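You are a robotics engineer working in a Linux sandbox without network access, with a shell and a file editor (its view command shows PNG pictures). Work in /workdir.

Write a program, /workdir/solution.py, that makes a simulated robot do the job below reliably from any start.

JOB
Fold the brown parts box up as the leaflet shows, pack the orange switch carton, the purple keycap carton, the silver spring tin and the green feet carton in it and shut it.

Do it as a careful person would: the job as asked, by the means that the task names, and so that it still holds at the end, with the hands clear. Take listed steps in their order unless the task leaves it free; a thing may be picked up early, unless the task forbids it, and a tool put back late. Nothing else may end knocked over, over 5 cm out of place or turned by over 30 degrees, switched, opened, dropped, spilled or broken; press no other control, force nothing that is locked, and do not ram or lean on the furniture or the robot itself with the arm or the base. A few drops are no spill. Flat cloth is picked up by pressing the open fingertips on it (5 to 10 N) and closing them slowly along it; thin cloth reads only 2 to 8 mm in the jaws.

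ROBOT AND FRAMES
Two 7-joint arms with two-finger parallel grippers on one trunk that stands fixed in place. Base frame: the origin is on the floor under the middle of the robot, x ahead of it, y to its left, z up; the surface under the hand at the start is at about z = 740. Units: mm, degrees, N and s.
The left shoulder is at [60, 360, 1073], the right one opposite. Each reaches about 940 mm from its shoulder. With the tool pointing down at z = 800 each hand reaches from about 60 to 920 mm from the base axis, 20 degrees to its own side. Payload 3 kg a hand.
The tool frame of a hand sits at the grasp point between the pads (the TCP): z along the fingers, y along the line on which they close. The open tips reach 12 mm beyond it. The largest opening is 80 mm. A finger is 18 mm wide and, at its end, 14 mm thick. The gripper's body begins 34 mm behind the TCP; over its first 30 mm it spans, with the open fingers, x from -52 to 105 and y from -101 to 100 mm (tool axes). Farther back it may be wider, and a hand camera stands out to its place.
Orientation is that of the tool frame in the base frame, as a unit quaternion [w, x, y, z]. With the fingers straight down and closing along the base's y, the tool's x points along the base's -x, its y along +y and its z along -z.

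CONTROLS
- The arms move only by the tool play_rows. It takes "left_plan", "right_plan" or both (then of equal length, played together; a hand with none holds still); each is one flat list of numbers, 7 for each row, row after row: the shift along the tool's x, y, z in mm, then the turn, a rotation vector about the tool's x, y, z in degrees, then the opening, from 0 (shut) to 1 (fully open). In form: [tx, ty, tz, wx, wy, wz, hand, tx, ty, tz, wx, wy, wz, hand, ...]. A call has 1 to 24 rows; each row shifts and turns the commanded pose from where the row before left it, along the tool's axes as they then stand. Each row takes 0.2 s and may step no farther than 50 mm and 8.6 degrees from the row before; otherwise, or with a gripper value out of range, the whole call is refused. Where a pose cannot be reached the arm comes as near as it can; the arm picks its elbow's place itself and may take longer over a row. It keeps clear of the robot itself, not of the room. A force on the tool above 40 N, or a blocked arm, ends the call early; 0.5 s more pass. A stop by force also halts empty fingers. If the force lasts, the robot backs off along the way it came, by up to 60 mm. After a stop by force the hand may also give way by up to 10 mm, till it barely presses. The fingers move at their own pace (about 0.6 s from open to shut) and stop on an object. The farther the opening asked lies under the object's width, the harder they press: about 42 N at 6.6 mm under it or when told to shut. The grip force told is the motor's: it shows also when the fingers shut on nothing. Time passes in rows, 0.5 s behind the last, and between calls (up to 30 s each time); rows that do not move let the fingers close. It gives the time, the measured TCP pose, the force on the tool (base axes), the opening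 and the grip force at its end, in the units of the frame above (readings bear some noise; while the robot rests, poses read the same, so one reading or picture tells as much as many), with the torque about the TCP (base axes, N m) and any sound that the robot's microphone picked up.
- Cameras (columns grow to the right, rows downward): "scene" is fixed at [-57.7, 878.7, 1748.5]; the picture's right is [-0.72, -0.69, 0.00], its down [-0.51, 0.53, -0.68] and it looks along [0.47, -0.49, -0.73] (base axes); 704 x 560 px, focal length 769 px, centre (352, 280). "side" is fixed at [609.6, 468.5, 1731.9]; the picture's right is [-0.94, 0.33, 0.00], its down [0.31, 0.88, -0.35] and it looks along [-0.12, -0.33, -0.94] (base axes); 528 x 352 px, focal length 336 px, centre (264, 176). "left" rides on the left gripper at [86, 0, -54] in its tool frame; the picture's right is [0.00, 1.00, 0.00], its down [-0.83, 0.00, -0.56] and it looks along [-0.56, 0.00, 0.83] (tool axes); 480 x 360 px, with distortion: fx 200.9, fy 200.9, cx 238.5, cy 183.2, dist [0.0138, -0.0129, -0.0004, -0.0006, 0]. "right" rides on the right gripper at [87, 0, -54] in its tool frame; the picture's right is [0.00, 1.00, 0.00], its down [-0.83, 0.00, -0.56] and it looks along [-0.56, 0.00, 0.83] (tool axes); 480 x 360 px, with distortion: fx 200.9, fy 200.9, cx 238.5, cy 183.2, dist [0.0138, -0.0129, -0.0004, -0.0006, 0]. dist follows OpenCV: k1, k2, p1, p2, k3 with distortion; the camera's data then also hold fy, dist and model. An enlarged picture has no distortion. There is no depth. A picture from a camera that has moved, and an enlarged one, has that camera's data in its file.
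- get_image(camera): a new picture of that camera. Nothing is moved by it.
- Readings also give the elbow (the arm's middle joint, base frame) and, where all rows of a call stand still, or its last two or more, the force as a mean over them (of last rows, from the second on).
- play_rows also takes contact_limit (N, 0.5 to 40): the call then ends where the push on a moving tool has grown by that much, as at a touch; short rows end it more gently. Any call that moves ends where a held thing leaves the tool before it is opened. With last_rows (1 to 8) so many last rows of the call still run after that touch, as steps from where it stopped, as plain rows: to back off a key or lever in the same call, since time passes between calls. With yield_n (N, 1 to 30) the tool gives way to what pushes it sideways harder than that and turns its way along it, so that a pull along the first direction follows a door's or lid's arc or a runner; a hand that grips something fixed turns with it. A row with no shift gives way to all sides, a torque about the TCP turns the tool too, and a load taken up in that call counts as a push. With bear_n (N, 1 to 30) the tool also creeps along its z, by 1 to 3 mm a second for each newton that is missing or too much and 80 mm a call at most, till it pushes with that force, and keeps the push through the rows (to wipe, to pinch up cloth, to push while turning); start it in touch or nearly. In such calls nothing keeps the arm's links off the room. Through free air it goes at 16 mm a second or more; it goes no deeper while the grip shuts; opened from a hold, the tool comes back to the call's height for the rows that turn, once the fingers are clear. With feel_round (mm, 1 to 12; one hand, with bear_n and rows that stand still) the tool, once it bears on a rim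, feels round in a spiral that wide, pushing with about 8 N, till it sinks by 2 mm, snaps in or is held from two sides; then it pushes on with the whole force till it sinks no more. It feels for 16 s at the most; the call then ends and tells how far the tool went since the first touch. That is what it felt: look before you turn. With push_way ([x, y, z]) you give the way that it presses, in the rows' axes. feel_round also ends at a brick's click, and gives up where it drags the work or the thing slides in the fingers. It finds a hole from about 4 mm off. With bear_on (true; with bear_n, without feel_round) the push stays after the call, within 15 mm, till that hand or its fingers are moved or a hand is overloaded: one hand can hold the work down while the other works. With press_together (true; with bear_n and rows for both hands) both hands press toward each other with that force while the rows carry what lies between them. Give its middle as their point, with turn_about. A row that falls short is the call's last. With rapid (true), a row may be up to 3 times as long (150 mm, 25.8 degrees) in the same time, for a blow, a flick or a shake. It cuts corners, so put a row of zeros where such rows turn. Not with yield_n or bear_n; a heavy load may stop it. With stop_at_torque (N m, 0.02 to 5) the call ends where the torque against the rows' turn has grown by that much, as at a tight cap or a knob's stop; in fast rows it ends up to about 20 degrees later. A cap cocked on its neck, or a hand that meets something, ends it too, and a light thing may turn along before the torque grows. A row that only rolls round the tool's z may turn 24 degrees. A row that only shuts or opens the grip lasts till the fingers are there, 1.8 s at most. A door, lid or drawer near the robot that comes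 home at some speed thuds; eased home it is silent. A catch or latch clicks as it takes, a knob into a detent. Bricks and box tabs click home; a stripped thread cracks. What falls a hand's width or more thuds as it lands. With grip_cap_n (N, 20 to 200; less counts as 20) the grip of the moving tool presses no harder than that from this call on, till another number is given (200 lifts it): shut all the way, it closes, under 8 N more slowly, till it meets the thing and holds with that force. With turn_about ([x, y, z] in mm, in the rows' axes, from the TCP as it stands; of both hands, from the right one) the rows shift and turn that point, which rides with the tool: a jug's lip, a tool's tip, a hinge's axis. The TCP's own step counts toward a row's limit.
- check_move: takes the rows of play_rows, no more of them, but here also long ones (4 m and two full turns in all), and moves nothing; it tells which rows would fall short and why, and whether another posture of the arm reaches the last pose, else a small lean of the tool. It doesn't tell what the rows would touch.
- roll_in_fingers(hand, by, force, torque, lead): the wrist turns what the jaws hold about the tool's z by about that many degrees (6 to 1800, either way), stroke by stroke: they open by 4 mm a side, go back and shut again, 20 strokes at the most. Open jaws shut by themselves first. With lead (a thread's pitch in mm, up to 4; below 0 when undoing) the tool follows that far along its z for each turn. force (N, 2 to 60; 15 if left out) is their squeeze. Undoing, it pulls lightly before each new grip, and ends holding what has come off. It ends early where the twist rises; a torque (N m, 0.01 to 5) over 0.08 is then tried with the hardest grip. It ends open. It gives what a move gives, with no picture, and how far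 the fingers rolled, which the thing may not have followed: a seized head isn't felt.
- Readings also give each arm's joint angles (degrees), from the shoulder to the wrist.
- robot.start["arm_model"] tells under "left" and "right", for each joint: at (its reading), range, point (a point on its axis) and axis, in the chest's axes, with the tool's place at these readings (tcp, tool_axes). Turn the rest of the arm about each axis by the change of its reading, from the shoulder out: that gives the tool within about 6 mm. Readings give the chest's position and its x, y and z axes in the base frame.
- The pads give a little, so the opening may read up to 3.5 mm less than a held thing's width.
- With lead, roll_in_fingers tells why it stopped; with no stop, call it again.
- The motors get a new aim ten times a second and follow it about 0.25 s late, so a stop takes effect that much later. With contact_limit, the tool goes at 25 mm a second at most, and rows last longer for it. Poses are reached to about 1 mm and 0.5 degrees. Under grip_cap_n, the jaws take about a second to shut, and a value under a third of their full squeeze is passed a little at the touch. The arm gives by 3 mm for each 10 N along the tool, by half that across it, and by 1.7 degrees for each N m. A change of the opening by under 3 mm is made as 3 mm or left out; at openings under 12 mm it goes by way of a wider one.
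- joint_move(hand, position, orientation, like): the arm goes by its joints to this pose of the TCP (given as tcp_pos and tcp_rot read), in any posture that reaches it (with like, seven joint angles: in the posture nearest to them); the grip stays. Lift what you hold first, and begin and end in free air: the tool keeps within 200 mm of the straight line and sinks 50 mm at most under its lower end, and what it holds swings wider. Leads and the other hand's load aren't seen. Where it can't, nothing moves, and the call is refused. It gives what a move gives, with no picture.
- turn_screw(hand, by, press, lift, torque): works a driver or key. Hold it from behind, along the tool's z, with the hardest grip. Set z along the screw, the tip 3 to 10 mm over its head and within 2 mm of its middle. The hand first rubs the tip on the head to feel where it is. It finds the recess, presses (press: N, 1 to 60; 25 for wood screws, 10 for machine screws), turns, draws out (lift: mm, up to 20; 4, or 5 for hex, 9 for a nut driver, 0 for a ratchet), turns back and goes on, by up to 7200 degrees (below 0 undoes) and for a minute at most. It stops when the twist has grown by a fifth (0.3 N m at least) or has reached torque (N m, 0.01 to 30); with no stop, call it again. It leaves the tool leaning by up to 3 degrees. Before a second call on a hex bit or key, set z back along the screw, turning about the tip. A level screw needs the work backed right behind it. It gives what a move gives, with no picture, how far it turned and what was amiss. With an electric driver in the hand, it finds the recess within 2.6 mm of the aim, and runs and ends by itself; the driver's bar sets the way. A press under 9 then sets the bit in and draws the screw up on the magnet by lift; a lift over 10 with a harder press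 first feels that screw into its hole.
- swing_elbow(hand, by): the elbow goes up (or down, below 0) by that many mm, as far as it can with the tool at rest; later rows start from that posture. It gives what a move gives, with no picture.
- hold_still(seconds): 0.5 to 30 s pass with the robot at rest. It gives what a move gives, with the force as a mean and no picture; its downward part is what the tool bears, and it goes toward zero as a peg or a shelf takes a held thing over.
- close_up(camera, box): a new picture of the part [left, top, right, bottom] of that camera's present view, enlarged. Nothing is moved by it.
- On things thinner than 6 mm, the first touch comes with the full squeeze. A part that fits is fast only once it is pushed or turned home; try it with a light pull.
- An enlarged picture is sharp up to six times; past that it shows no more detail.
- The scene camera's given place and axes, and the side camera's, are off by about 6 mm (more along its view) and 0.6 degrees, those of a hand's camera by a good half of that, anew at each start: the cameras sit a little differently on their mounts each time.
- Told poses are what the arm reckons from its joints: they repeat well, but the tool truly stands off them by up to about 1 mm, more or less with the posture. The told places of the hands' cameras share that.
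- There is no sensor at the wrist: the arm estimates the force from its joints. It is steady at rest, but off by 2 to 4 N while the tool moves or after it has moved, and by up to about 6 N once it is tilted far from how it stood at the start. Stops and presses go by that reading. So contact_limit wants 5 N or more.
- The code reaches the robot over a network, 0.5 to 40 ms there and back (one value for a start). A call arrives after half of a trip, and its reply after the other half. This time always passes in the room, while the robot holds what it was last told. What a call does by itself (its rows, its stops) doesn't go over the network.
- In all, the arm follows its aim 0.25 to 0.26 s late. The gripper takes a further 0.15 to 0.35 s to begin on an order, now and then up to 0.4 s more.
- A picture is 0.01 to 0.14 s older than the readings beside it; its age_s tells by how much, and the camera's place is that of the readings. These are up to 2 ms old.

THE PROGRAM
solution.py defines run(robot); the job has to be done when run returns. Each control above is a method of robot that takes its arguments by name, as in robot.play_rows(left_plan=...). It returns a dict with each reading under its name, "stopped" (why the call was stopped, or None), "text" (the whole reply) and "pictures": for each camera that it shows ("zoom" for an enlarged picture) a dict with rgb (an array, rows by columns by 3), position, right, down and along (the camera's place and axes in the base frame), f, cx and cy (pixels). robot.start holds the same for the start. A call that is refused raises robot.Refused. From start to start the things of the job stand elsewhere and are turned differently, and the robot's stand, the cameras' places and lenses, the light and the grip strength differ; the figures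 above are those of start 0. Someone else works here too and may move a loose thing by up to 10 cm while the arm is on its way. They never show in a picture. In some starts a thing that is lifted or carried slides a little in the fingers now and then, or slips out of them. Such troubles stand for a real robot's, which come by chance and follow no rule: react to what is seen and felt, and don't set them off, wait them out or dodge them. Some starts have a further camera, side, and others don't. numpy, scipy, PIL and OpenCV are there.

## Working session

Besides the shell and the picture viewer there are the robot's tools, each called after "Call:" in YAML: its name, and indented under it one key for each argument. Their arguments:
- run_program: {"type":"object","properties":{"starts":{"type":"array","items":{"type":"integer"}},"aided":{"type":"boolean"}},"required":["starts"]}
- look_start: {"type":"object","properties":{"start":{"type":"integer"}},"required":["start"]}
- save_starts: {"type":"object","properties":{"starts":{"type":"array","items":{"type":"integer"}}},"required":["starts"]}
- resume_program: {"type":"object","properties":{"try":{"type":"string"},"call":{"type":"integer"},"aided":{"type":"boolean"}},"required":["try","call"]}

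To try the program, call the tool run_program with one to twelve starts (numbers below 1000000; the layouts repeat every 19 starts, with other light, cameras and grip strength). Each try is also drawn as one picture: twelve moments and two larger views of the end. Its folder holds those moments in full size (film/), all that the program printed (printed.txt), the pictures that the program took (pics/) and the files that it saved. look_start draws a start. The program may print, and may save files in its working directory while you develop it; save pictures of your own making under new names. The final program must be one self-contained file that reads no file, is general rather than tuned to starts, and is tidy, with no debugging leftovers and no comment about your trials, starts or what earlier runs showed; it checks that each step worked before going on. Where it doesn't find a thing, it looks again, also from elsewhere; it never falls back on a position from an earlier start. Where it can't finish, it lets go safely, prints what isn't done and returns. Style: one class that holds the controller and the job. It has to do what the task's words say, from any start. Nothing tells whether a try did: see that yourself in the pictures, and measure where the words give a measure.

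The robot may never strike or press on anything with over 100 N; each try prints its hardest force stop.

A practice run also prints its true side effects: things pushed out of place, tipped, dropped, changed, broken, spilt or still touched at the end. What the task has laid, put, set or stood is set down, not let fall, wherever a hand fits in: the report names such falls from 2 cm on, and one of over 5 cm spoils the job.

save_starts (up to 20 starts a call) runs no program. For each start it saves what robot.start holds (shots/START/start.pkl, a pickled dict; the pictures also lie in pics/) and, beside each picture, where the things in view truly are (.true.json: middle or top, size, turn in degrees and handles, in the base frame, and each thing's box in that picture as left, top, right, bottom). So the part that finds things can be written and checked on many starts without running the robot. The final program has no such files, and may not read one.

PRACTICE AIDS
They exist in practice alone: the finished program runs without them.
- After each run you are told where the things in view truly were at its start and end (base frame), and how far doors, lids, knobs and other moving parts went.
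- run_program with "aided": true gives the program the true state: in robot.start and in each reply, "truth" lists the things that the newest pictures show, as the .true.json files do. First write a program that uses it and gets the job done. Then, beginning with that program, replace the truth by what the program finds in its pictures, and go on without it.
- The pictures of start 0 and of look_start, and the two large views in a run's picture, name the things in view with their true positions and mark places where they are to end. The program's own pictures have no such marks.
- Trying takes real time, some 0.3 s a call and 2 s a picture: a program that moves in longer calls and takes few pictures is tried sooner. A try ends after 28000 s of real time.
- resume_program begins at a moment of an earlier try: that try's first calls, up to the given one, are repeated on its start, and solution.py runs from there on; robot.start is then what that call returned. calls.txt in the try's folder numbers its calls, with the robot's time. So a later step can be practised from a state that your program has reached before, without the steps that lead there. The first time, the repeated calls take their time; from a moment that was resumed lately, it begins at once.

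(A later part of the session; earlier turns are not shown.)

```bash
cd /workdir; cat src/a_head.py src/b_motion.py
```

```text
"""Fold the brown parts box, pack the four parts in it and shut it.

The hand cameras find the box by fitting a jointed model of the blank to its outline. The same fit
tells after each step how far each panel stands, so a step is repeated until it is seen to be done.

Box frame: origin on the table under the middle of the floor, X along the long wall, Y toward the lid.
A pose is (TCP position, tool axes as columns, opening in mm). Lengths are in mm, angles in degrees.
"""
import itertools
from collections import namedtuple
from contextlib import suppress
from functools import partial

import cv2
import numpy as np
from scipy.ndimage import binary_dilation, binary_opening, distance_transform_edt, gaussian_filter
from scipy.optimize import minimize
from scipy.spatial.transform import Rotation

X, Y, Z = np.eye(3)
TABLE = 740.0
CARD = 3.0
HANDS = {'left': 1, 'right': -1}
TIP = 12.0
OPEN = 80.0
WRIST = 207.0


def vec(*values):
    return np.array(values, float)


def other(hand):
    return 'right' if hand == 'left' else 'left'


def circle(angle):
    return vec(np.cos(np.radians(angle)), np.sin(np.radians(angle)))


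def heading(azimuth):
    return vec(*circle(azimuth), 0)


def wrap(angle, middle=0):
    return (angle - middle + 180) % 360 + middle - 180


def rot(axis, angle=1.0):
    return cv2.Rodrigues(np.radians(angle) * np.asarray(axis, float))[0]


def rotvec(R):
    return np.degrees(Rotation.from_matrix(R).as_rotvec())


def tool(camera, toward=0, lean=0):
    """Fingers down, the camera at the azimuth `camera`, the body leaning to the azimuth `toward`."""
    return rot(heading(toward + 90), lean) @ rot(Z, camera) @ np.diag([1.0, -1, -1])


def tip(point, R, opening, x=0.0, y=0.0):
    """The pose that puts the spot (x, y) of the fingertips' plane at `point`."""
    return np.asarray(point, float) - R @ vec(x, y, TIP), R, opening


def pad(point, R, opening, finger):
    """The pose that puts the pad's end of the finger at the azimuth `finger` at `point`."""
    return tip(point, R, opening, y=np.sign(R[:, 1] @ heading(finger)) * opening / 2)


def against(point, normal, R):
    """The pose in which the shut fingertips touch the card at `point` from the side `normal`."""
    corners = np.array([(x, y, 0) for x in (-8.5, 8.5) for y in (-13, 13)]) @ R.T
    return tip(point + normal * (CARD / 2 - 0.4 - (corners @ normal).min()), R, 0)


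def shifted(pose, by, opening=None):
    return pose[0] + by, pose[1], pose[2] if opening is None else opening


def row(start, end):
    """The row of a plan that leads from one pose to the next."""
    (p, R, _), (q, S, opening) = start, end
    return [float(v) for v in (*(q - p) @ R, *rotvec(R.T @ S), opening / OPEN)]


def prism(outline, bottom, top):
    return np.array([(x, y, z) for z in (bottom, top) for x, y in outline], float)


def block(xs, ys, zs):
    return np.array(list(itertools.product(xs, ys, zs)), float)


def blank():
    """For each panel: its parent, a point of its crease, the azimuth it points to, its corners."""
    def strip(x0, y0, x1, y1):
        return [(-x0, y0), (x0, y0), (x1, y1), (-x1, y1)]

    panels = {
        'floor': (None, (0, 0), 0, strip(96.5, -61.5, 96.5, 61.5)),
        'front wall': ('floor', (0, -61.5), 270, strip(96.5, -61.5, 96.5, -110.8)),
        'wall top': ('front wall', (0, -110.8), 270, strip(93, -110.8, 93, -117.5)),
        'inner wall': ('wall top', (0, -117.5), 270, strip(93.3, -117.5, 91, -163)),
        'back wall': ('floor', (0, 61.5), 90, strip(96.5, 61.5, 96.5, 110.5)),
        'lid': ('back wall', (0, 110.5), 90, strip(92, 110.5, 92, 223.5)),
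        'lid flap': ('lid', (0, 223.5), 90, strip(87.6, 223.5, 76, 264.2))}
    for side, s in (('left', -1), ('right', 1)):
        half = {
            'side': ('floor', (96.5, 0), 90 - 90 * s, [(96.5, -58), (145.4, -58), (145.4, 58), (96.5, 58)]),
            'tab': ('inner wall', (53, -163), 270, [(36, -163), (70, -163), (69, -165.8), (37, -165.8)]),
            'front ear': (f'{side} side', (121, -58), 270,
                          [(98.5, -58), (143.7, -58), (143.7, -97.5), (133.5, -116.8), (98.5, -116.8)]),
            'back ear': (f'{side} side', (121, 58), 90,
                         [(98.5, 58), (143.7, 58), (143.7, 95), (133.8, 114), (98.5, 114)]),
            'lid wing': ('lid', (92, 167), 90 - 90 * s,
                         [(92, 115.8), (106.5, 123), (119, 137), (133, 161), (133, 201.2), (92, 217.2)])}
        for name, (parent, (x, y), azimuth, outline) in half.items():
            panels[f'{side} {name}'] = parent, (s * x, y), azimuth, [(s * x, y) for x, y in outline]
    return {name: (parent, vec(*crease, CARD / 2), azimuth, prism(outline, 0, CARD))
            for name, (parent, crease, azimuth, outline) in panels.items()}


def gripper(opening):
    """The blocks that enclose a hand, in its tool frame."""
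    fingers = [block((-x, x), (s * opening / 2, s * (opening / 2 + y)), z)
               for s in (-1, 1) for x, y, z in ((9, 14, (-6, TIP)), (11, 26, (-34, -6)))]
    return fingers + [block((-21, 21), (-101, 101), (-112, -34))]


PANELS = blank()
CREASES = [name for name in PANELS if name != 'floor' and 'tab' not in name]
LOCKED = {'front wall': 89.5, 'wall top': 80, 'inner wall': 99, 'left side': 89, 'right side': 89,
          'left front ear': 89.5, 'right front ear': 89.5}

# size: along the tool's x, between the fingers, height; hues: the colour's range; place and turn: in the box
Part = namedtuple('Part', 'size hues place turn')
PARTS = {'orange switch carton': Part((76, 38, 20), (-15, 42), (0, 25), 180),
         'purple keycap carton': Part((40, 62, 19), (248, 300), (0, -21), 270),
         'silver spring tin': Part((42, 42, 18), None, (63.5, -2), 0),
         'green feet carton': Part((36, 44, 18), (70, 170), (-63, 0), 180)}


def body(name, middle, R):
    """The corners of a part, those of its top last."""
    (length, width, height), hues, *_ = PARTS[name]
    if hues:
        outline = list(itertools.product((-length / 2, length / 2), (-width / 2, width / 2)))
    else:
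        outline = [width / 2 * circle(azimuth) for azimuth in range(0, 360, 20)]
    return prism(outline, -height / 2, height / 2) @ R.T + middle


def top_face(name, x, y, yaw, level=TABLE + CARD):
    """The corners of the top of a part that lies flat, which is well lit wherever it lies."""
    return np.split(body(name, vec(x, y, level + PARTS[name].size[2] / 2), rot(Z, yaw)), 2)[1]


class Role(namedtuple('Role', 'name worker camera slant y')):
    """How a side or a wing is raised: by which hand, turned which way, the other hand's slant, and at which Y."""

    @property
    def crease(self):
        return vec(PANELS[self.name][1][0], self.y, 0)

    @property
    def sign(self):
        return np.sign(self.crease[0])

    @property
    def outward(self):
        return PANELS[self.name][2]

    @property
    def length(self):
        return 49.2 if 'side' in self.name else 40.7


class Setback(Exception):
    """A step did not go as planned and may be tried again."""


class Impasse(Exception):
    """The job cannot be finished."""


class BoxPacker:
    def __init__(self, robot):
        self.robot = robot
        self.readings = dict(robot.start)
        self.aim = {hand: self.measured(hand) for hand in HANDS}
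        self.clicks = 0
        self.mount = {hand: np.zeros(6) for hand in HANDS}
        self.white = {}
        self.edge, self.leaflet = 200, 925
        self.tray = self.tray_middle = None
        self.tried = []
        self.untouched = True
        self.box = None
        self.angle = dict.fromkeys(CREASES, 0.0)
        self.locked = ()
        self.packed = set()
        self.seen = {}
        self.missed = []

    # ---------------------------------------------------------------- moving

    def call(self, control, **arguments):
        try:
            reply = getattr(self.robot, control)(**arguments)
        except self.robot.Refused as why:
            raise Setback(f'{control} was refused: {why}') from None
        self.readings.update(reply)
        self.clicks += str(reply.get('heard')).count('click')
        return reply

    def wait(self, seconds):
        self.call('hold_still', seconds=seconds)

    def measured(self, hand):
        w, *xyz = self.readings[f'{hand}_tcp_rot']
        return (vec(*self.readings[f'{hand}_tcp_pos']), Rotation.from_quat([*xyz, w]).as_matrix(),
                float(np.clip(self.readings[f'{hand}_gripper_width'], 0, OPEN)))

    def width(self, hand):
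        return self.measured(hand)[2]

    def lag(self, hand):
        """How far the hand stands off its aim, in box axes: the arm gives to what pushes it."""
        return rot(Z, -self.box[2]) @ (self.measured(hand)[0] - self.aim[hand][0])

    def force(self, hand):
        return rot(Z, -self.box[2]) @ vec(*self.readings[f'{hand}_wrist_force'])

    def resync(self, hand):
        self.aim[hand] = *self.measured(hand)[:2], self.aim[hand][2]

    def at(self, point, box=None):
        x, y, yaw = self.box if box is None else box
        return vec(x, y, TABLE) + np.asarray(point, float) @ rot(Z, yaw).T

    def to_base(self, pose, box=None):
        return self.at(pose[0], box), rot(Z, (self.box if box is None else box)[2]) @ pose[1], pose[2]

    def to_box(self, pose):
        back = rot(Z, -self.box[2])
        return back @ (pose[0] - self.at((0, 0, 0))), back @ pose[1], pose[2]

    def play(self, ways, step=45.0, may_lose=False, may_touch=False, **options):
        """Take each hand through its base-frame poses, in rows of at most `step`."""
        stations = {}
        for hand, way in ways.items():
            stations[hand] = []
            for (p, R, _), (q, S, opening) in zip([self.aim[hand], *way], way):
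                turn = rotvec(R.T @ S)
                n = int(max(np.linalg.norm(q - p) / step, np.linalg.norm(turn) / 8.3, 1e-3) + 0.9999)
                stations[hand] += [(p + (q - p) * k / n, R @ rot(turn, k / n), opening) for k in range(1, n + 1)]
        total = max(map(len, stations.values()))
        done = 0
        while done < total:
            plans = {}
            for hand, way in stations.items():
                plans[f'{hand}_plan'] = plan = []
                for k in range(done, min(done + 24, total)):
                    station = way[min(k, len(way) - 1)]
                    plan += row(self.aim[hand], station)
                    self.aim[hand] = station
            reply = self.call('play_rows', **plans, **options)
            notes = [f'{key} {reply[key]}' for key in reply if 'out of reach' in key or 'leant on' in key]
            trouble = reply['stopped'] or ', '.join(notes)
            if not trouble:
                done += 24
                continue
            for hand in ways:
                self.resync(hand)
            if may_touch and 'as much as was asked' in trouble:
                return
            if not (may_lose and 'left the tool' in trouble):
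                raise Setback(trouble)
            done += next(int(word) for word in trouble.split() if word.isdigit())

    def move(self, hand, poses, step=45.0, **options):
        """Take one hand through box-frame poses."""
        self.play({hand: [self.to_base(pose) for pose in poses]}, step, **options)

    def nudge(self, hand, by=(0, 0, 0), opening=None, step=45.0, **options):
        self.play({hand: [shifted(self.aim[hand], vec(*by), opening)]}, step, **options)

    @staticmethod
    def bearing(hand, point):
        """The distance and the azimuth of a point from the hand's shoulder."""
        x, y = point[0] - 60, point[1] - 360 * HANDS[hand]
        return np.hypot(x, y), np.degrees(np.arctan2(y, x))

    def wrist(self, hand, pose):
        """A base-frame pose as the camera's azimuth, the lean and the wrist's roll from its mid-range."""
        point, R, _ = pose
        axis = np.cross(-Z, R[:, 2])
        lean = axis / max(np.linalg.norm(axis), 1e-9) * np.degrees(np.arccos(np.clip(-R[2, 2], -1, 1)))
        x, y, _ = rot(-lean) @ R[:, 0]
        middle = self.bearing(hand, point - 310 * R[:, 2])[1] + 180 - 45 * HANDS[hand]
        azimuth = wrap(np.degrees(np.arctan2(y, x)), middle)
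        return azimuth, lean, azimuth - middle

    def route(self, hand, here, pose, height):
        """Poses that rise to `height` and cross over to above a base-frame pose, rolling the way the wrist can."""
        a, b = (vec(*p[:2], max(p[2], TABLE + height)) for p in (here[0], pose[0]))
        (azimuth0, lean0, _), (azimuth1, lean1, _) = self.wrist(hand, here), self.wrist(hand, pose)
        turn = abs(azimuth1 - azimuth0) + np.linalg.norm(lean1 - lean0)
        rows = int(max(np.linalg.norm(b - a) / 44, turn / 8)) + 1
        way = [(a, here[1], here[2])] if a[2] > here[0][2] + 1 else []
        for t in np.linspace(0, 1, rows + 1)[1:]:
            R = rot(lean0 + (lean1 - lean0) * t) @ tool(azimuth0 + (azimuth1 - azimuth0) * t)
            way.append((a + (b - a) * t, R, pose[2]))
        return way

    def travel(self, goals, height=88):
        """Take hands that stand in free air over base-frame poses."""
        for hand in goals:
            if np.linalg.norm(self.measured(hand)[0] - self.aim[hand][0]) > 2.5:
                self.resync(hand)
        self.play({hand: self.route(hand, self.aim[hand], pose, height) for hand, pose in goals.items()})

    def can_play(self, moves):
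        """Whether the robot could take its hands, one at a time, through these (hand, box-frame pose)."""
        here = dict(self.aim)
        plans = {hand: [] for hand in HANDS}
        for hand, pose in moves:
            way = self.route(hand, here[hand], self.to_base(pose), 0)
            for station in [way[len(way) // 2]] * (len(way) > 8) + way[-1:]:
                plans[hand] += row(here[hand], station)
                plans[other(hand)] += row(here[other(hand)], here[other(hand)])
                here[hand] = station
        reply = self.call('check_move', left_plan=plans['left'], right_plan=plans['right'])
        return not any('fall short' in key for key in reply)

    def hover(self, hand, pose, height=88):
        """Go over a box-frame pose."""
        self.travel({hand: self.to_base(pose)}, height)

    def rise(self, hand, height=88):
        self.nudge(hand, Z * max(0, TABLE + height - self.aim[hand][0][2]))

    def settle(self, hand, pose):
        """Take the arm by its joints to a base-frame pose in free air, in its plain posture with the elbow up."""
        point, R, _ = pose
        side = HANDS[hand]
        swing = -side * self.bearing(hand, point - 310 * R[:, 2])[1]
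        roll = side * self.wrist(hand, pose)[2] - 45
        *xyz, w = Rotation.from_matrix(R).as_quat().tolist()
        reply = self.call('joint_move', hand=hand, position=point.tolist(), orientation=[w, *xyz],
                          like=[float(swing), 10, 0, 115, 0, 60, float(roll)])
        self.aim[hand] = point, R, self.aim[hand][2]
        if reply['stopped']:
            self.resync(hand)
            raise Setback(reply['stopped'])

    def settle_arms(self):
        for hand in HANDS:
            self.settle(hand, self.aim[hand])
```

```bash
cd /workdir; cat src/d_watch.py src/e_fold.py
```

```text
    # ---------------------------------------------------------------- keeping track of the box

    def lookout(self, hand, middle=None, camera=90, toward=90, lean=15, offset=(0, 190)):
        """A pose high on the hand's own side from which its camera sees the box; given for the left hand."""
        side = HANDS[hand]
        x, y = np.clip(self.at((0, 45, 0))[:2] if middle is None else middle, (420, 60), (620, 330))
        return vec(x + offset[0], y + side * offset[1], TABLE + 230), tool(side * camera, side * toward, lean), OPEN

    def look(self, **how):
        self.travel({hand: self.lookout(hand, **how) for hand in HANDS}, 130)
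        return [self.photograph(hand) for hand in HANDS]

    def aside(self, hand):
        return self.lookout(hand, (450, 220), offset=(0, 370))

    def stand_aside(self, hand):
        self.travel({hand: self.aside(hand)}, 130)

    def survey(self):
        """Find the flat blank, and from it the errors of the cameras' mounts and the free part of the table."""
        for middle in ((520, 200), (520, 200), (460, 60), (600, 330), (600, 60), (460, 330)):
            views = self.look(middle=middle)
            self.box = self.search_box(views)
            self.settle_arms()
            views = (self.look() + self.look(camera=180, toward=60, lean=25, offset=(-30, 140))
                     + self.look(camera=0, toward=130, lean=30, offset=(20, 140)))
            values, tally = self.fit(views, lambda values: self.panels(values, self.angle),
                                     [*self.box, *np.zeros(12)], [20, 20, 5, *[4, 4, 4, 0.5, 0.5, 0.5] * 2],
                                     reaches=(14, 9, 6, 4, 3, 3), mounts=True)
            if (tally[:, 0] > 0.6 * tally[:, 1] + 20).all():
                self.box = values[:3]
                self.measure_table(views)
                self.travel({hand: self.lookout(hand) for hand in HANDS}, 130)
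                self.settle_arms()
                return
            self.mount = {hand: np.zeros(6) for hand in HANDS}
        raise Impasse('the flat blank was not found')

    def map_table(self, views):
        """The axes of a grid on the table, and its cells that are seen beside the box, that are taken, that are blue."""
        xs, ys = np.arange(150, 1000, 5), np.arange(-400, 520, 5)
        spots = block(xs, ys, [TABLE]).reshape(len(xs), len(ys), 3)
        known, taken, blue = np.zeros((3, *spots.shape[:2]), bool)
        for view in views:
            rgb = self.sample(view, view['rgb'], spots) / self.white[view['hand']]
            warmth = (rgb[..., 0] - rgb[..., 2]) / (rgb.sum(-1) + 0.05)
            own = cv2.dilate(self.silhouette(view, self.panels(self.box, self.angle)), np.ones((9, 9), np.uint8))
            seen = self.visible(view, spots) & (self.sample(view, own, spots) == 0)
            known |= seen
            taken |= seen & ((np.abs(warmth) > 0.08) | (rgb.max(-1) < 0.35))
            blue |= seen & (warmth < -0.15) & (rgb[..., 2] > 0.2)
        return xs, ys, known, binary_opening(taken, np.ones((3, 3))), binary_opening(blue, np.ones((3, 3)))

    def measure_table(self, views):
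        """Where the table's front edge is, and how near the leaflet and the tray come."""
        xs, ys, _, taken, blue = self.map_table(views)
        across = (taken & ~blue)[:, (ys > 40) & (ys < 400)].T
        self.edge = np.percentile([xs[row & (xs < 480)].max(initial=150) for row in across], 75)
        self.leaflet = np.percentile([xs[row & (xs > self.edge + 400)].min(initial=1000) for row in across], 15) - 25
        i, j = np.nonzero(blue & (xs[:, None] > self.edge) & (xs[:, None] < self.leaflet) & (ys < 200))
        tray = np.column_stack([xs[i], ys[j]])
        self.tray = tray[:, 1].max(initial=-100)
        self.tray_middle = np.median(tray, 0) if len(tray) else vec(520, -170)

    def free_spot(self, views, near, on_tray):
        """A spot with bare table or tray all round it, handy for the right arm and not far from `near`."""
        xs, ys, known, taken, blue = self.map_table(views)
        x, y = np.meshgrid(xs, ys, indexing='ij')
        room = 5 * distance_transform_edt((blue if on_tray else known & ~taken) & (x > self.edge) & (x < self.leaflet))
        handy = (self.bearing('right', (x, y))[0] > 440) & (x < 700) & (y > -300) & (y < self.box[1])
        best = np.argmax(40 * handy + np.minimum(room, 90) - 0.05 * np.hypot(x - near[0], y - near[1]))
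        return vec(x.flat[best], y.flat[best], TABLE)

    def read_box(self, views, unsure):
        """Fit the box with the `unsure` angles as expected and as searched for; keep the better fit if it is good."""
        self.box = self.fit_box(views, (15, 15, 6), (16, 10, 6, 3))[0]
        expected = dict(self.angle)
        fits = [(*self.fit_box(views, reaches=(5, 3, 3)), expected, -20)]
        for name in unsure:
            self.angle[name] = min(range(0, 121, 5), key=lambda a: self.mismatch(views, {name: a})
                                   + abs(a - expected[name]))
        fits.append((*self.fit_box(views, reaches=(5, 3, 3)), self.angle, 0))
        box, refined, (found, sought), angle, _ = max(fits, key=lambda fit: 2 * fit[2][0] - fit[2][1] + fit[4])
        good = found > 0.7 * sought + 40
        self.box, self.angle = box, {**angle, **refined} if good else expected
        return good

    def inspect(self, worked=()):
        """Look at the box from both sides and update its place and its angles, above all those just worked on."""
        loose = [name for name in CREASES if name not in self.locked]
        for middle in (None, None, (520, 200), (460, 60), (600, 330)):
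            try:
                views = self.look(middle=middle)
                for attempt, unsure in enumerate((worked, worked, loose)):
                    if attempt == 1:
                        self.box = self.search_box(views)
                    if self.read_box(views, [name for name in unsure if name in loose]):
                        self.settle_arms()
                        return
            except Setback as why:
                print(f'looking at the box: {why}')
                self.let_go()
                for hand in HANDS:
                    with suppress(Setback):
                        self.settle(hand, self.aside(hand))
        raise Impasse('the box was lost from sight')

    def approach(self, hand, pose, height=88):
        """Go over a box-frame pose and, before a step first touches the box, make sure that it has not moved."""
        self.hover(hand, pose, height)
        if self.untouched:
            box, _, (found, sought) = self.fit_box([self.photograph(which) for which in HANDS], (2, 2, 0.7))
            if found < 0.4 * sought or np.linalg.norm(box - self.box) > 4.5:
                raise Setback('the box has moved')
            self.untouched = False

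    def achieve(self, what, done, work, tries=4):
        """Repeat a step, which gives the panels it works on, until the box is seen to be as `done` asks."""
        for _ in range(tries):
            if done():
                return
            before, self.untouched = dict(self.angle), True
            try:
                work()
            except Setback as why:
                print(f'{what}: {why}')
                self.let_go()
            self.inspect([name for name in CREASES if self.angle[name] != before[name]])
        if not done():
            raise Impasse(f'could not {what}')

    def let_go(self):
        """Open the fingers where they are and lift both hands clear, the left one first."""
        for hand in HANDS:
            wide = min(OPEN, self.width(hand) + 14) if self.locked else OPEN
            for by, opening in ((0, wide), (15, None), (70, None)):
                try:
                    if self.aim[hand][0][2] < TABLE + 225 or not by:
                        self.nudge(hand, by * Z, opening, step=10)
                except Setback as why:
                    print(f'while letting go: {why}')
            self.resync(hand)

    # ---------------------------------------------------------------- holding and moving the box

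    @staticmethod
    def reach(hand, pose):
        """How far the wrist is from the shoulder in a base-frame pose; the arm is straight at 719."""
        along = pose[1][:, 2]
        back = vec(60, 360 * HANDS[hand], 1073) - pose[0] + WRIST * along
        return np.hypot(np.linalg.norm(np.cross(back, along)) - 88, back @ along)

    def strain(self, hand, pose, nearest=250):
        """How near a base-frame pose comes to the limits of the arm; over 0 it is hardly within them."""
        reach = self.reach(hand, pose)
        return max(reach - 700, nearest - reach, 3 * (abs(self.wrist(hand, pose)[2]) - 155))

    def pin(self, hand, pose):
        self.approach(hand, pose)
        self.move(hand, [shifted(pose, 4 * Z)])
        free = self.force(hand)[2]
        self.move(hand, [shifted(pose, -0.5 * Z)], 1)
        self.move(hand, [shifted(pose, -9 * Z)], 2)
        push = max(self.force(hand)[2] - free, 10)
        self.nudge(hand, -Z * np.clip(9 * (23 / push - 1), 0, 5), step=2)

    def unpin(self, hand, height=88):
        self.nudge(hand, (self.lag(hand)[2] + 5) * Z, step=3)
        self.rise(hand, height)

    @staticmethod
    def on_side(s, tilt, y=0, lean=0, camera=270):
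        """The pose that pinches the side wall at s, which stands at the angle `tilt`."""
        out, up = 25 * circle(tilt)
        return tip((s * (96.5 + out), y, CARD / 2 + up), rot(Y, s * (90 - tilt)) @ tool(camera, 90, lean), 0)

    @staticmethod
    def on_front(camera=0):
        return tip((0, -58.2, 27), tool(camera), 0)

    def pinch(self, hand, pose, thickness=CARD, opening=48, press=0):
        """Come down along the fingers round a wall, grip it and press it down by `press`."""
        back = shifted(pose, -35 * pose[1][:, 2], opening)
        self.approach(hand, back)
        self.move(hand, [back, shifted(pose, 0, opening)], 25)
        self.move(hand, [pose])
        if not max(0.6, thickness - 4) < self.width(hand) < thickness + 4:
            raise Setback('the fingers missed the card')
        if press:
            self.move(hand, [shifted(pose, -press * Z)], 1.5)

    def unpinch(self, hand, opening=40, press=0):
        if press:
            self.nudge(hand, press * Z)
        self.nudge(hand, opening=opening)
        self.nudge(hand, -40 * self.aim[hand][1][:, 2])
        self.rise(hand)

    def is_at(self, place):
        return np.abs(self.box[:2] - place[:2]).max() < 15 and abs(wrap(self.box[2] - place[2])) < 6

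    def slide(self, place, grips, thickness):
        """Slide the box toward a place by the (hand, pose) that gets it farthest, clear of leaflet and tray."""
        middle = vec(0, 45, 0)
        a, b = self.at(middle), self.at(middle, place)
        stations = []
        for t in np.linspace(0, 1, 31):
            yaw = self.box[2] + t * wrap(place[2] - self.box[2])
            box = vec(*(a + (b - a) * t - rot(Z, yaw) @ middle)[:2], yaw)
            corners = np.vstack(self.panels(box, self.angle))
            dodge = vec(min(0, self.leaflet - corners[:, 0].max()), max(0, self.tray + 12 - corners[:, 1].min()), 0)
            stations.append(box + dodge * min(1, 6 * t))

        def within_reach(grip):
            hand, pose = grip
            return list(itertools.takewhile(lambda box: self.strain(hand, self.to_base(pose, box)) < 0, stations))

        hand, pose = grip = max(grips, key=lambda grip: len(within_reach(grip)))
        way = within_reach(grip)
        if len(way) < 2:
            raise Impasse('the box is out of reach')
        self.stand_aside(other(hand))
        self.pinch(hand, pose, thickness)
        self.play({hand: [self.to_base(shifted(pose, 3 * Z), box) for box in way]}, 15)
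        self.box = way[-1]
        self.unpinch(hand, press=-3)

    def slide_by_side(self, place):
        sides = [(name, s) for name, s in (('left', -1), ('right', 1)) if self.angle[f'{name} side'] > 60]
        self.slide(place, [(hand, self.on_side(s, self.angle[f'{name} side'], camera=camera))
                           for name, s in sides for hand in (name, other(name)) for camera in (270, 90)], CARD)

    def slide_by_front(self, place):
        self.slide(place, [(hand, self.on_front(camera)) for hand in ('right', 'left') for camera in (0, 180)], 10)

    # ---------------------------------------------------------------- folding

    def stand_up(self, names):
        """Raise and crease one of these flat panels, with the hands in the roles that give them most room."""
        role = next((role for role in self.roles(names) if self.can_play(self.rehearsal(role))), None)
        if role is None:
            raise Impasse(f'the arms cannot get at the {" or the ".join(names)}')
        self.tried.append(role)
        holder = other(role.worker)
        self.stand_aside(holder)
        self.hover(role.worker, self.waiting(role), 130)
        if self.angle[role.name] < 28:
            self.pin(holder, self.pinning(role, 68))
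            self.angle[role.name] = 42
            self.lift_edge(role)
            self.unpin(holder, 30)
        self.pin(holder, self.pinning(role, 30))
        self.angle[role.name] = 81 if 'side' in role.name else 90
        self.crease(role)
        self.unpin(holder)

    def roles(self, names):
        """The ways to raise these panels, the best first. The holder can only slant while nothing stands."""
        stances = [(0, 0)]
        if max(self.angle.values()) < 60:
            stances += [(slant, y) for slant in (60, -60) for y in (0, 35, -35)]
        roles = [Role(name, worker, camera, slant, y if 'side' in name else 182) for name in names
                 for worker in HANDS for camera in (270, 90) for slant, y in stances]
        roles = [role for role in roles if not role.slant or abs(self.pinning(role, 68)[0][1]) < 40]
        return sorted(roles, key=self.room, reverse=True)

    def rehearsal(self, role):
        """The chief poses of raising a panel in order, each with its hand."""
        worker, holder = role.worker, other(role.worker)
        moves = [(holder, self.to_box(self.aside(holder))), (worker, shifted(self.waiting(role), 118 * Z))]
        if self.angle[role.name] < 28:
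            clear = shifted(self.on_edge(role, role.length + 45, 0), 76 * Z)
            moves += [(holder, shifted(self.pinning(role, 68), 70 * Z)), (holder, self.pinning(role, 68)),
                      (worker, clear), (worker, self.on_edge(role, role.length + 6, 0)),
                      (worker, self.on_edge(role, 0, 45, 6, 44)), (worker, clear)]
        return moves + [(holder, self.pinning(role, 30)), (worker, shifted(self.beside(role, 10), 56 * Z)),
                        (worker, self.beside(role)), (worker, self.on_face(role, 160)),
                        (worker, shifted(self.on_face(role, 75), 40 * Z))]

    def room(self, role):
        """How well a role suits: arms apart and well within their limits, a free table, not tried in vain."""
        moves = [(hand, self.to_base(pose)) for hand, pose in self.rehearsal(role)]
        last = dict(moves[:-1])
        arms = [np.linspace((60, 360 * side), (last[hand][0] - WRIST * last[hand][1][:, 2])[:2], 20)
                for hand, side in HANDS.items()]
        apart = np.linalg.norm(arms[0][:, None] - arms[1], axis=2).min()
        strain = max(self.strain(hand, pose, 330) for hand, pose in moves)
        landing = self.at(self.on_edge(role, role.length + 60, 0)[0])
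        crowded = max(0, self.edge + 10 - landing[0], self.tray + 15 - landing[1], landing[0] + 60 - self.leaflet)
        repeats = sum(1 + (tried[:2] == role[:2]) + (tried == role) for tried in self.tried if tried.name == role.name)
        return (apart - 3 * max(0, 50 - apart) - 3 * max(0, strain) - 0.1 * max(strain, -100) - 10 * crowded + 2 * self.angle[role.name]
                - 25 * repeats - 0.3 * abs(role.slant) - 0.3 * abs(role.y) - 0.1 * abs(self.wrist(*moves[1])[2]))

    def waiting(self, role):
        return tip((role.sign * 195, role.y, 0), tool(role.camera if self.angle[role.name] < 28 else role.outward), OPEN)

    @staticmethod
    def pinning(role, x):
        """The pose in which the holder's fingertips touch the flat card, x from its middle on the far side."""
        away = role.outward + 180 + role.slant
        y = min(role.y, 170) if x < 50 else role.y
        x, lean = (62, 21) if role.slant else (x, 15)
        spot = vec(-role.sign * x, y + 42 * heading(away)[1], CARD + 8.5 * circle(lean)[1])
        return tip(spot, tool(away, away, lean), 48)

    @staticmethod
    def on_edge(role, out, up, lean=2.5, opening=OPEN):
        """The pose in which the worker's outer pad is so far out from the panel's crease and so high."""
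        return pad(role.crease + vec(role.sign * out, 0, up), tool(role.camera, role.outward, lean), opening, role.outward)

    @staticmethod
    def on_face(role, angle):
        """The pose in which the worker's shut fingers push on the outside of the panel at this angle."""
        out, (c, n) = heading(role.outward), circle(angle)
        spot = role.crease + vec(0, 4, CARD / 2) + (37 if 'side' in role.name else 31) * (c * out + n * Z)
        return against(spot, n * out - c * Z, tool(role.outward, role.outward, 15))

    @staticmethod
    def beside(role, off=0):
        """The pose in which the worker's shut fingers stand just under the edge of the half-raised panel."""
        spot = role.crease + vec(role.sign * (role.length + 2 + off), 4, CARD / 2 + 0.4 * role.length)
        return against(spot, heading(role.outward), tool(role.outward, role.outward, 15))

    def lift_edge(self, role):
        """Press a pad against the edge of a flat panel and carry the edge up round its crease, twice."""
        hand, s, length, at = role.worker, role.sign, role.length, partial(self.on_edge, role)

        def arc(radius, angles, **how):
            return [at(radius * circle(a)[0], table + radius * circle(a)[1], **how) for a in angles]

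        self.hover(hand, at(length + 45, 0))
        self.move(hand, [at(length + 6, 15), at(length + 6, 5)])
        self.move(hand, [at(length + 6, -1.5)], 1)
        table = self.lag(hand)[2] - 1.5
        radius = length - 4.5
        self.move(hand, [at(length + 6, table - 1), at(radius, table - 1)], 1)
        radius -= np.clip(1.3 * (4.8 - s * self.lag(hand)[0]), 0, 4)
        self.move(hand, [at(radius, table + up) for up in (-1, -1, 1, 3)] + arc(radius, range(8, 41, 4)), 5)
        narrow = {'lean': 6, 'opening': 44}
        self.move(hand, [at(length + 7, 30)] + [at(length + 7, up, **narrow) for up in (30, 30, 8)], 8)
        radius = length - 5.5
        self.move(hand, [at(length + 6, table + 3, **narrow)], 3)
        for _ in range(4):
            self.move(hand, [at(radius, table + 3, **narrow)], 2)
            if s * self.lag(hand)[0] > 1.2:
                break
            self.box[:2] = self.at(-2 * s * X)[:2]
        self.move(hand, arc(radius, range(8, 81, 4), **narrow), 3)
        self.wait(4)
        self.move(hand, arc(radius + 3, (70, 60, 50), **narrow) + [at(length + 5, 0.7 * length, **narrow)], 8)
        self.hover(hand, at(length + 45, 0, opening=0))

    def crease(self, role):
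        """Push a raised panel well past upright and hold it there, so that it springs back to upright."""
        hand, peak = role.worker, 140 if 'side' in role.name else 154
        self.hover(hand, self.beside(role, 10))
        self.move(hand, [shifted(self.beside(role, 10), 25 * Z), self.beside(role)])
        self.move(hand, [self.on_face(role, angle) for angle in np.linspace(38, peak, 16)], 6)
        self.wait(7)
        self.move(hand, [self.on_face(role, angle) for angle in np.linspace(peak, 75, 10)], 10)
        self.rise(hand)

    def fold_ears(self, side):
        """Pinch each ear of a side and turn it in round its crease, while the other hand holds the other side."""
        s, holder = -HANDS[side], other(side)
        c, n = circle(83)
        up, inward = vec(s * c, 0, n), vec(-s * n, 0, c)

        def at(t, angle, opening=0, back=0):
            along = t * Y * circle(angle)[0] + inward * circle(angle)[1]
            R = np.column_stack([-along, np.cross(up, along), -up])
            return tip(vec(s * 96.5, t * 58, CARD / 2) + 39 * along + (32 + back) * up, R, opening)

        self.pinch(holder, self.on_side(-s, 77), press=3)
        for t, name in ((-1, f'{side} front ear'), (1, f'{side} back ear')):
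            start = self.angle[name]
            if start < 65:
                self.pinch(side, at(t, start), opening=32)
                self.angle[name] = 85
                self.move(side, [at(t, a) for a in np.linspace(start, 145, 19)[1:]])
                self.wait(8)
                self.move(side, [at(t, a) for a in np.linspace(145, 85, 9)[1:]])
                self.unpinch(side, 28)
        self.unpinch(holder, press=3)

    def start_front_wall(self):
        """Tip the box over its front crease for a while, so that the front wall stands up a little after."""
        pose = self.on_side(1, 88, lean=20)
        crease = PANELS['front wall'][1]
        way = [(crease + rot(X, a) @ (pose[0] - crease), rot(X, a) @ pose[1], 0) for a in np.linspace(0, 59, 13)]
        self.pinch('right', pose)
        self.angle['front wall'] = 30
        self.move('right', way[1:], 20)
        self.wait(8)
        self.move('right', way[-2::-1], 20)
        self.unpinch('right')

    @staticmethod
    def astride(y, z, opening, lean=0):
        """The pose with a finger on each side of the front wall and the inner pad's end at (y, z)."""
        return pad((50, y, z), tool(0, 270, lean), opening, 90)

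    def rolling(self, total, wall, off=0, opening=None):
        """The pose in which a pad bears on the inner wall when the three front creases add up to `total`."""
        def way(angle):
            return circle(180 - angle)

        radius = np.interp(total, [28, 60, 100, 130, 160, 190, 215, 270], [26, 33, 36, 32, 31, 34, 39, 41])
        lean, normal = np.interp(total, [190, 250], [25, 0]), -way(total + 90)
        y, z = (vec(-61.5, 1.5) + 49.3 * way(wall) + 6.7 * way((wall + total) / 2) + radius * way(total)
                + normal * (off + 1.5 + max(0, -13.5 * circle(lean) @ normal)))
        return self.astride(y, z, opening or (48 if total < 190 else min(48, (y + 65) / circle(lean)[0])), lean)

    def lock_front_wall(self):
        """Roll front wall, wall top and inner wall over the ears with one finger, then press the tabs home."""
        wall = self.angle['front wall']
        bent = min(wall + self.angle['wall top'] + self.angle['inner wall'], 225)
        if bent < 55:
            wall = bent = 28
            entry = [self.astride(y, 32, 48, 25) for y in (-180, -160)]
        else:
            entry = [self.rolling(bent, wall, off, 68) for off in (25, 12, 3)]
        totals = np.arange(max(bent, 40), 246, 5)
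        upright = np.clip(bent + 2 * (89 - wall), bent + 10, max(200, bent + 20))
        walls = 89 - (89 - wall) * np.clip((upright - totals) / (upright - bent), 0, 1) ** 1.35
        self.pinch('left', self.on_side(-1, 88, y=10, lean=30), press=3)
        self.approach('right', entry[0], 88 if bent < 55 else 100)
        self.angle.update(LOCKED)
        self.move('right', entry, 45 if bent < 55 else 10)
        self.move('right', list(map(self.rolling, totals, walls)), 5, may_lose=True)
        if any(self.press_tabs() for _ in range(3)):
            self.locked = LOCKED
            self.move('right', [self.astride(-44, 14, 28)], 4, may_lose=True)
        else:
            self.move('right', [self.rolling(total, 89, 12, OPEN) for total in range(245, 184, -15)], 8, may_lose=True)
        self.unpinch('left', press=3)
        self.hover('left', self.to_box(self.lookout('left')))
        self.rise('right')

    def press_tabs(self):
        """Squeeze the double wall upright, ease the grip so that the pads can slide, and bear down on its top."""
        self.clicks = 0
        for spot in ((-40, 9, 26), (-43, 6, 22), (-58, 4, 0)):
            self.move('right', [self.astride(*spot)] * 4, 3, may_lose=True)
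        self.wait(1)
        if self.width('right') > 11:
            return False
        self.nudge('right', opening=max(0, min(self.width('right'), 9.4) - 1.3), may_lose=True)
        for _ in range(8):
            self.nudge('right', -2 * Z, step=1, may_lose=True)
            if self.force('right')[2] > 26:
                break
        return self.clicks > 0

    @staticmethod
    def on_lid(back, lid, along=113):
        """The point so far along the lid when back wall and lid are folded by these angles."""
        return vec(0, *(vec(61.5, 1.5) + 49 * circle(back) + along * circle(back + lid)))

    def crease_flap(self):
        """Tip the box so that the flap is in the air, take it between the fingers and turn it over."""
        grip, nose = self.on_front(), vec(0, -63, 0)

        def tipped(t, point):
            return nose + rot(X, 50 * t) @ (point - nose) + 75 * min(1, 1.3 * t) * Z

        def carry(t):
            return tipped(t, grip[0]), rot(X, 50 * t) @ grip[1], 0

        def bite(t, lid, flap, opening=0, back=0, span=161):
            crease = tipped(t, vec(-45, 61.5, 1.5)) + span * vec(0, *circle(lid))
            return tip(crease + (24 + back) * vec(0, *circle(flap)), tool(180, 90, 90 - flap), opening)

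        lid = 47.5 + self.angle['back wall'] + 0.7 * self.angle['lid']
        flap = 47 + sum(self.angle[name] for name in ('back wall', 'lid', 'lid flap'))
        self.stand_aside('left')
        self.pinch('right', grip, 10, 40)
        self.angle.update({'back wall': 11, 'lid': 7, 'lid flap': 60})
        self.move('right', [carry(t) for t in np.linspace(0, 1, 12)[1:]], 20)
        way = np.linspace(1, 0, 14)[1:]
        self.hover('left', bite(1, lid, flap, OPEN, 70, 162), 330)
        self.move('left', [bite(1, lid, flap, OPEN, back, 162) for back in (70, 0)], 20)
        self.move('left', [bite(1, lid, flap, span=162)])
        if self.width('left') < 0.6:
            self.move('left', [bite(1, lid, flap, OPEN, back, 162) for back in (0, 0, 0, 70)])
            self.stand_aside('left')
            self.move('right', [carry(t) for t in way], 20)
            raise Setback('the fingers missed the flap')
        self.play({'right': [self.to_base(carry(t)) for t in way],
                   'left': [self.to_base(bite(t, 62 + (lid - 62) * t, 90 + (flap - 90) * t)) for t in way]}, 48)
        self.wait(4)
        self.move('left', [bite(0, a, np.interp(a, [8, 25], [115, 90])) for a in np.linspace(58, 8, 14)])
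        self.wait(5)
        self.move('left', [bite(0, a, np.interp(a, [8, 16], [115, 80])) for a in np.linspace(9, 16, 6)])
        self.unpinch('left')
        self.unpinch('right')

    def fold(self):
        def standing(*names, least):
            return lambda: all(self.angle[name] > least for name in names)

        def bring(place, slide):
            self.achieve('slide the box into place', lambda: self.is_at(place), lambda: slide(place))

        sides = ['left side', 'right side']
        place = vec(min(max(490, self.edge + 175), self.leaflet - 265), max(200, self.tray + 180), -90)
        self.achieve('raise a side', lambda: max(self.angle[name] for name in sides) > 70,
                     lambda: self.stand_up(sides), 6)
        for name in sides:
            bring(place, self.slide_by_side)
            self.achieve(f'raise the {name}', standing(name, least=70), lambda: self.stand_up([name]))
        for side in HANDS:
            bring(place, self.slide_by_side)
            self.achieve(f'fold the {side} ears in', standing(f'{side} front ear', f'{side} back ear', least=64),
                         lambda: self.fold_ears(side))
        self.achieve('start the front wall', standing('front wall', least=22), self.start_front_wall)
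        bring(place, self.slide_by_side)
        self.achieve('lock the front wall', lambda: self.locked, self.lock_front_wall)
        for name in ('left lid wing', 'right lid wing'):
            bring(vec(max(455, self.edge + 85), max(180, self.tray + 175), -90), self.slide_by_front)
            self.achieve(f'raise the {name}', standing(name, least=84), lambda: self.stand_up([name]))
        bring(vec(max(500, self.edge + 140), max(150, self.tray + 135), -25), self.slide_by_front)
        self.achieve('crease the flap', standing('lid flap', least=40), self.crease_flap)
```

```bash
cd /workdir; python3 tr.py 097_start90 240 323 | cut -c1-200; ls runs/097_start90 runs/097_start90/film
```

```text
#240 rise r1 [50 -59 77] lag[0.3 -0.2 -1] w79.9 F[-1 1 -1]
#241 look l6 [-187 43 218] lag[0.2 -0.1 0] w79.9 F[-1 1 1] r6 [187 47 218] lag[-0.4 0.2 -0.4] w79.9 F[-2 0 -2]
#244 settle joint_move
#245 settle joint_move
#246 hover l16 [-98 28 78] lag[0 0 0.4] w47.9 F[-2 0 1]
#249 pinch l3 [-97 10 26] lag[-0.5 0 0.2] w47.9 F[-2 1 2]
#250 pinch l1 [-97 10 26] lag[-0.5 0 0.2] w2.7 F[-1 1 2]
#251 pinch l2 [-97 10 23] lag[-0.5 0 3.1] w2.7 F[-2 -2 10]
#252 hover r6 [50 -110 89] lag[0.6 0.1 -0.4] w68.0 F[-0 0 0]
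#253 lock_front_wall r6 [50 -100 50] lag[0.1 -0 0.3] w68.0 F[-0 0 0]
#254 lock_front_wall r24 [50 -45 25] lag[-1 2.4 14.3] w41.1 F[7 -2 26]
#255 lock_front_wall r4 [50 -50 17] lag[-0.4 9.4 21.7] w48.6 F[-0 -1 -0] stopped:stopped in row 4 (right hand): the force on the tool passed its limit 
#256 let_go l1 [-97 10 23] lag[-0.9 1.9 2.2] w79.9 F[-2 0 0]
#257 let_go l2 [-97 10 38] lag[-1.1 1.8 2.4] w79.9 F[-2 1 0]
#258 let_go l7 [-97 10 108] lag[-1.1 1.9 2.5] w79.9 F[-2 -0 -0]
#259 let_go r1 [50 -40 39] lag[-1.1 -1.3 0.8] w79.9 F[-1 1 -1]
#260 let_go r2 [50 -40 54] lag[-0.1 -1.3 0.4] w79.9 F[-2 1 -2]
#261 let_go r7 [50 -40 124] lag[-0.1 -0.5 0.2] w79.9 F[-1 0 -2]
#262 look l17 [-187 42 218] lag[-0.4 0.7 0.6] w79.9 F[-1 1 0] r17 [187 48 218] lag[-0.3 0.3 0.3] w79.9 F[-2 0 -2]
#265 settle joint_move
#266 settle joint_move
#267 hover l16 [-98 28 78] lag[0.1 0.2 0.5] w47.9 F[-1 1 2]
#270 pinch l3 [-97 10 26] lag[-0 0.4 0.5] w47.9 F[-2 0 1]
#271 pinch l1 [-97 10 26] lag[0.2 0.2 0] w2.7 F[-2 -0 2]
#272 pinch l2 [-97 10 23] lag[0.1 0.2 3] w2.7 F[-3 -3 9]
#273 hover r6 [50 -112 89] lag[0.1 0.2 0.2] w68.0 F[0 0 0]
#274 lock_front_wall r5 [50 -101 50] lag[-0.2 -0.1 0.3] w68.0 F[0 -0 0]
#275 lock_front_wall r24 [50 -45 25] lag[-0.5 -0.1 1.3] w40.8 F[-2 3 3]
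#276 lock_front_wall r5 [50 -51 16] lag[0.4 0.1 0.6] w27.9 F[-2 3 3]
#277 press_tabs r6 [50 -53 9] lag[0.5 0 0] w25.2 F[-2 2 0]
#278 press_tabs r5 [50 -54 6] lag[-0 0.2 0.7] w22.4 F[-0 3 3]
#279 press_tabs r5 [50 -58 4] lag[-0.1 2 2.7] w17.3 F[-0 6 5]
#280 wait hold_still
#281 press_tabs r6 [50 -53 9] lag[0.4 0.3 -0.1] w26.9 F[-1 2 -2]
#282 press_tabs r5 [50 -54 6] lag[-0.1 0.3 0.9] w22.1 F[-2 1 2]
#283 press_tabs r5 [50 -58 4] lag[0.1 2.4 2.9] w16.7 F[-1 5 6]
#284 wait hold_still
#285 press_tabs r6 [50 -53 9] lag[0.6 0 0] w26.9 F[-1 2 -1]
#286 press_tabs r5 [50 -54 6] lag[0.1 0.1 1] w21.8 F[-1 2 2]
#287 press_tabs r5 [50 -58 4] lag[0.1 1.7 2.8] w15.6 F[-0 4 6]
#288 wait hold_still
#289 lock_front_wall r9 [50 -59 49] lag[0.6 0 0.2] w79.9 F[-2 1 -1]
#290 unpinch l1 [-97 10 26] lag[0.4 -0.3 -0.1] w2.7 F[-3 -1 2]
#291 unpinch l1 [-97 10 26] lag[0.4 -0.3 -0.1] w39.8 F[-3 -0 1]
#292 unpinch l1 [-99 30 61] lag[-0.2 -0.7 0] w39.8 F[-2 -1 0]
#293 rise l1 [-99 30 78] lag[-0.5 -0.3 -0.1] w39.8 F[-3 0 1]
#294 hover l16 [-187 45 218] lag[-0.5 0.1 0] w79.9 F[-2 2 0]
#295 rise r1 [50 -59 77] lag[0.2 0.1 -0.3] w79.9 F[-1 -0 -1]
#296 look l6 [-187 45 218] lag[-0.3 -0.2 -0.1] w79.9 F[-2 2 0] r6 [187 45 218] lag[-0.8 -0.1 0.1] w79.9 F[-0 -0 -2]
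#299 settle joint_move
#300 settle joint_move
#301 hover l16 [-98 28 78] lag[-0.1 0.5 0] w47.9 F[-2 1 2]
#304 pinch l3 [-97 10 26] lag[0.2 0.2 0.2] w47.9 F[-2 1 0]
#305 pinch l1 [-97 10 26] lag[0.3 0.2 0.2] w2.7 F[-2 1 -0]
#306 pinch l2 [-97 10 23] lag[0.1 0.2 3.2] w2.7 F[-1 -1 8]
#307 hover r6 [50 -109 89] lag[0.3 0.5 -0.3] w68.0 F[0 2 1]
#308 lock_front_wall r6 [50 -99 47] lag[0 0.2 -0.1] w68.0 F[-1 0 1]
#309 lock_front_wall r24 [50 -45 25] lag[-0.6 1.4 15.3] w43.5 F[9 -5 28]
#310 lock_front_wall r5 [50 -51 16] lag[-0.6 8.3 25.5] w52.7 F[-1 2 0] stopped:stopped in row 4 (right hand): the force on the tool passed its limit 
#311 let_go l1 [-97 10 23] lag[-1 2.3 2.6] w79.9 F[-1 -0 -0]
#312 let_go l2 [-97 10 38] lag[-0.7 1.8 2.8] w79.9 F[-2 0 0]
#313 let_go l7 [-97 10 108] lag[-0.9 2.2 2.7] w79.9 F[-2 1 1]
#314 let_go r1 [49 -41 42] lag[-0.1 -1.2 -0.6] w79.9 F[-1 2 0]
#315 let_go r2 [49 -41 57] lag[-0.3 -0.4 -0.9] w79.9 F[-1 1 -3]
#316 let_go r7 [49 -41 127] lag[0.5 0.7 -0.5] w79.9 F[-1 0 -2]
#317 look l17 [-187 43 218] lag[-0.2 0.1 -0.1] w79.9 F[-2 1 -0] r17 [187 47 218] lag[-0.8 -0.4 -0.4] w79.9 F[-1 1 -2]
#320 settle joint_move
#321 settle joint_move
#322 let_go l1 [-187 34 218] lag[0.1 -0.1 -0.1] w79.9 F[-1 1 -0]
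#323 let_go r1 [187 32 218] lag[0.3 -0.4 -0.5] w79.9 F[-3 1 -1]
runs/097_start90:
calls.txt
film
film.png
log.txt
pics
printed.txt
s121.pkl
s154.pkl
s18.pkl
s187.pkl
s209.pkl
s245.pkl
s266.pkl
s300.pkl
s321.pkl
s61.pkl
s78.pkl
solution.py
trace.pkl
v001.pkl
v002.pkl
v003.pkl
v004.pkl
v005.pkl
v006.pkl
v007.pkl
v008.pkl
v009.pkl
v010.pkl
v011.pkl
v012.pkl
v013.pkl
v014.pkl
v015.pkl
v016.pkl
v017.pkl
v018.pkl
v019.pkl
v020.pkl
v021.pkl
v022.pkl
v023.pkl
v024.pkl
v025.pkl
v026.pkl
v027.pkl
v028.pkl
v029.pkl
v030.pkl
v031.pkl
v032.pkl
v033.pkl
v034.pkl
v035.pkl
v036.pkl
v037.pkl
v038.pkl
v039.pkl
v040.pkl
v041.pkl
v042.pkl
v043.pkl
v044.pkl
v045.pkl
v046.pkl
v047.pkl
v048.pkl
v049.pkl
v050.pkl
v051.pkl
v052.pkl

runs/097_start90/film:
00_0s.png
01_24s.png
02_48s.png
03_75s.png
04_103s.png
05_134s.png
06_182s.png
07_234s.png
08_294s.png
09_370s.png
10_460s.png
11_547s.png
```

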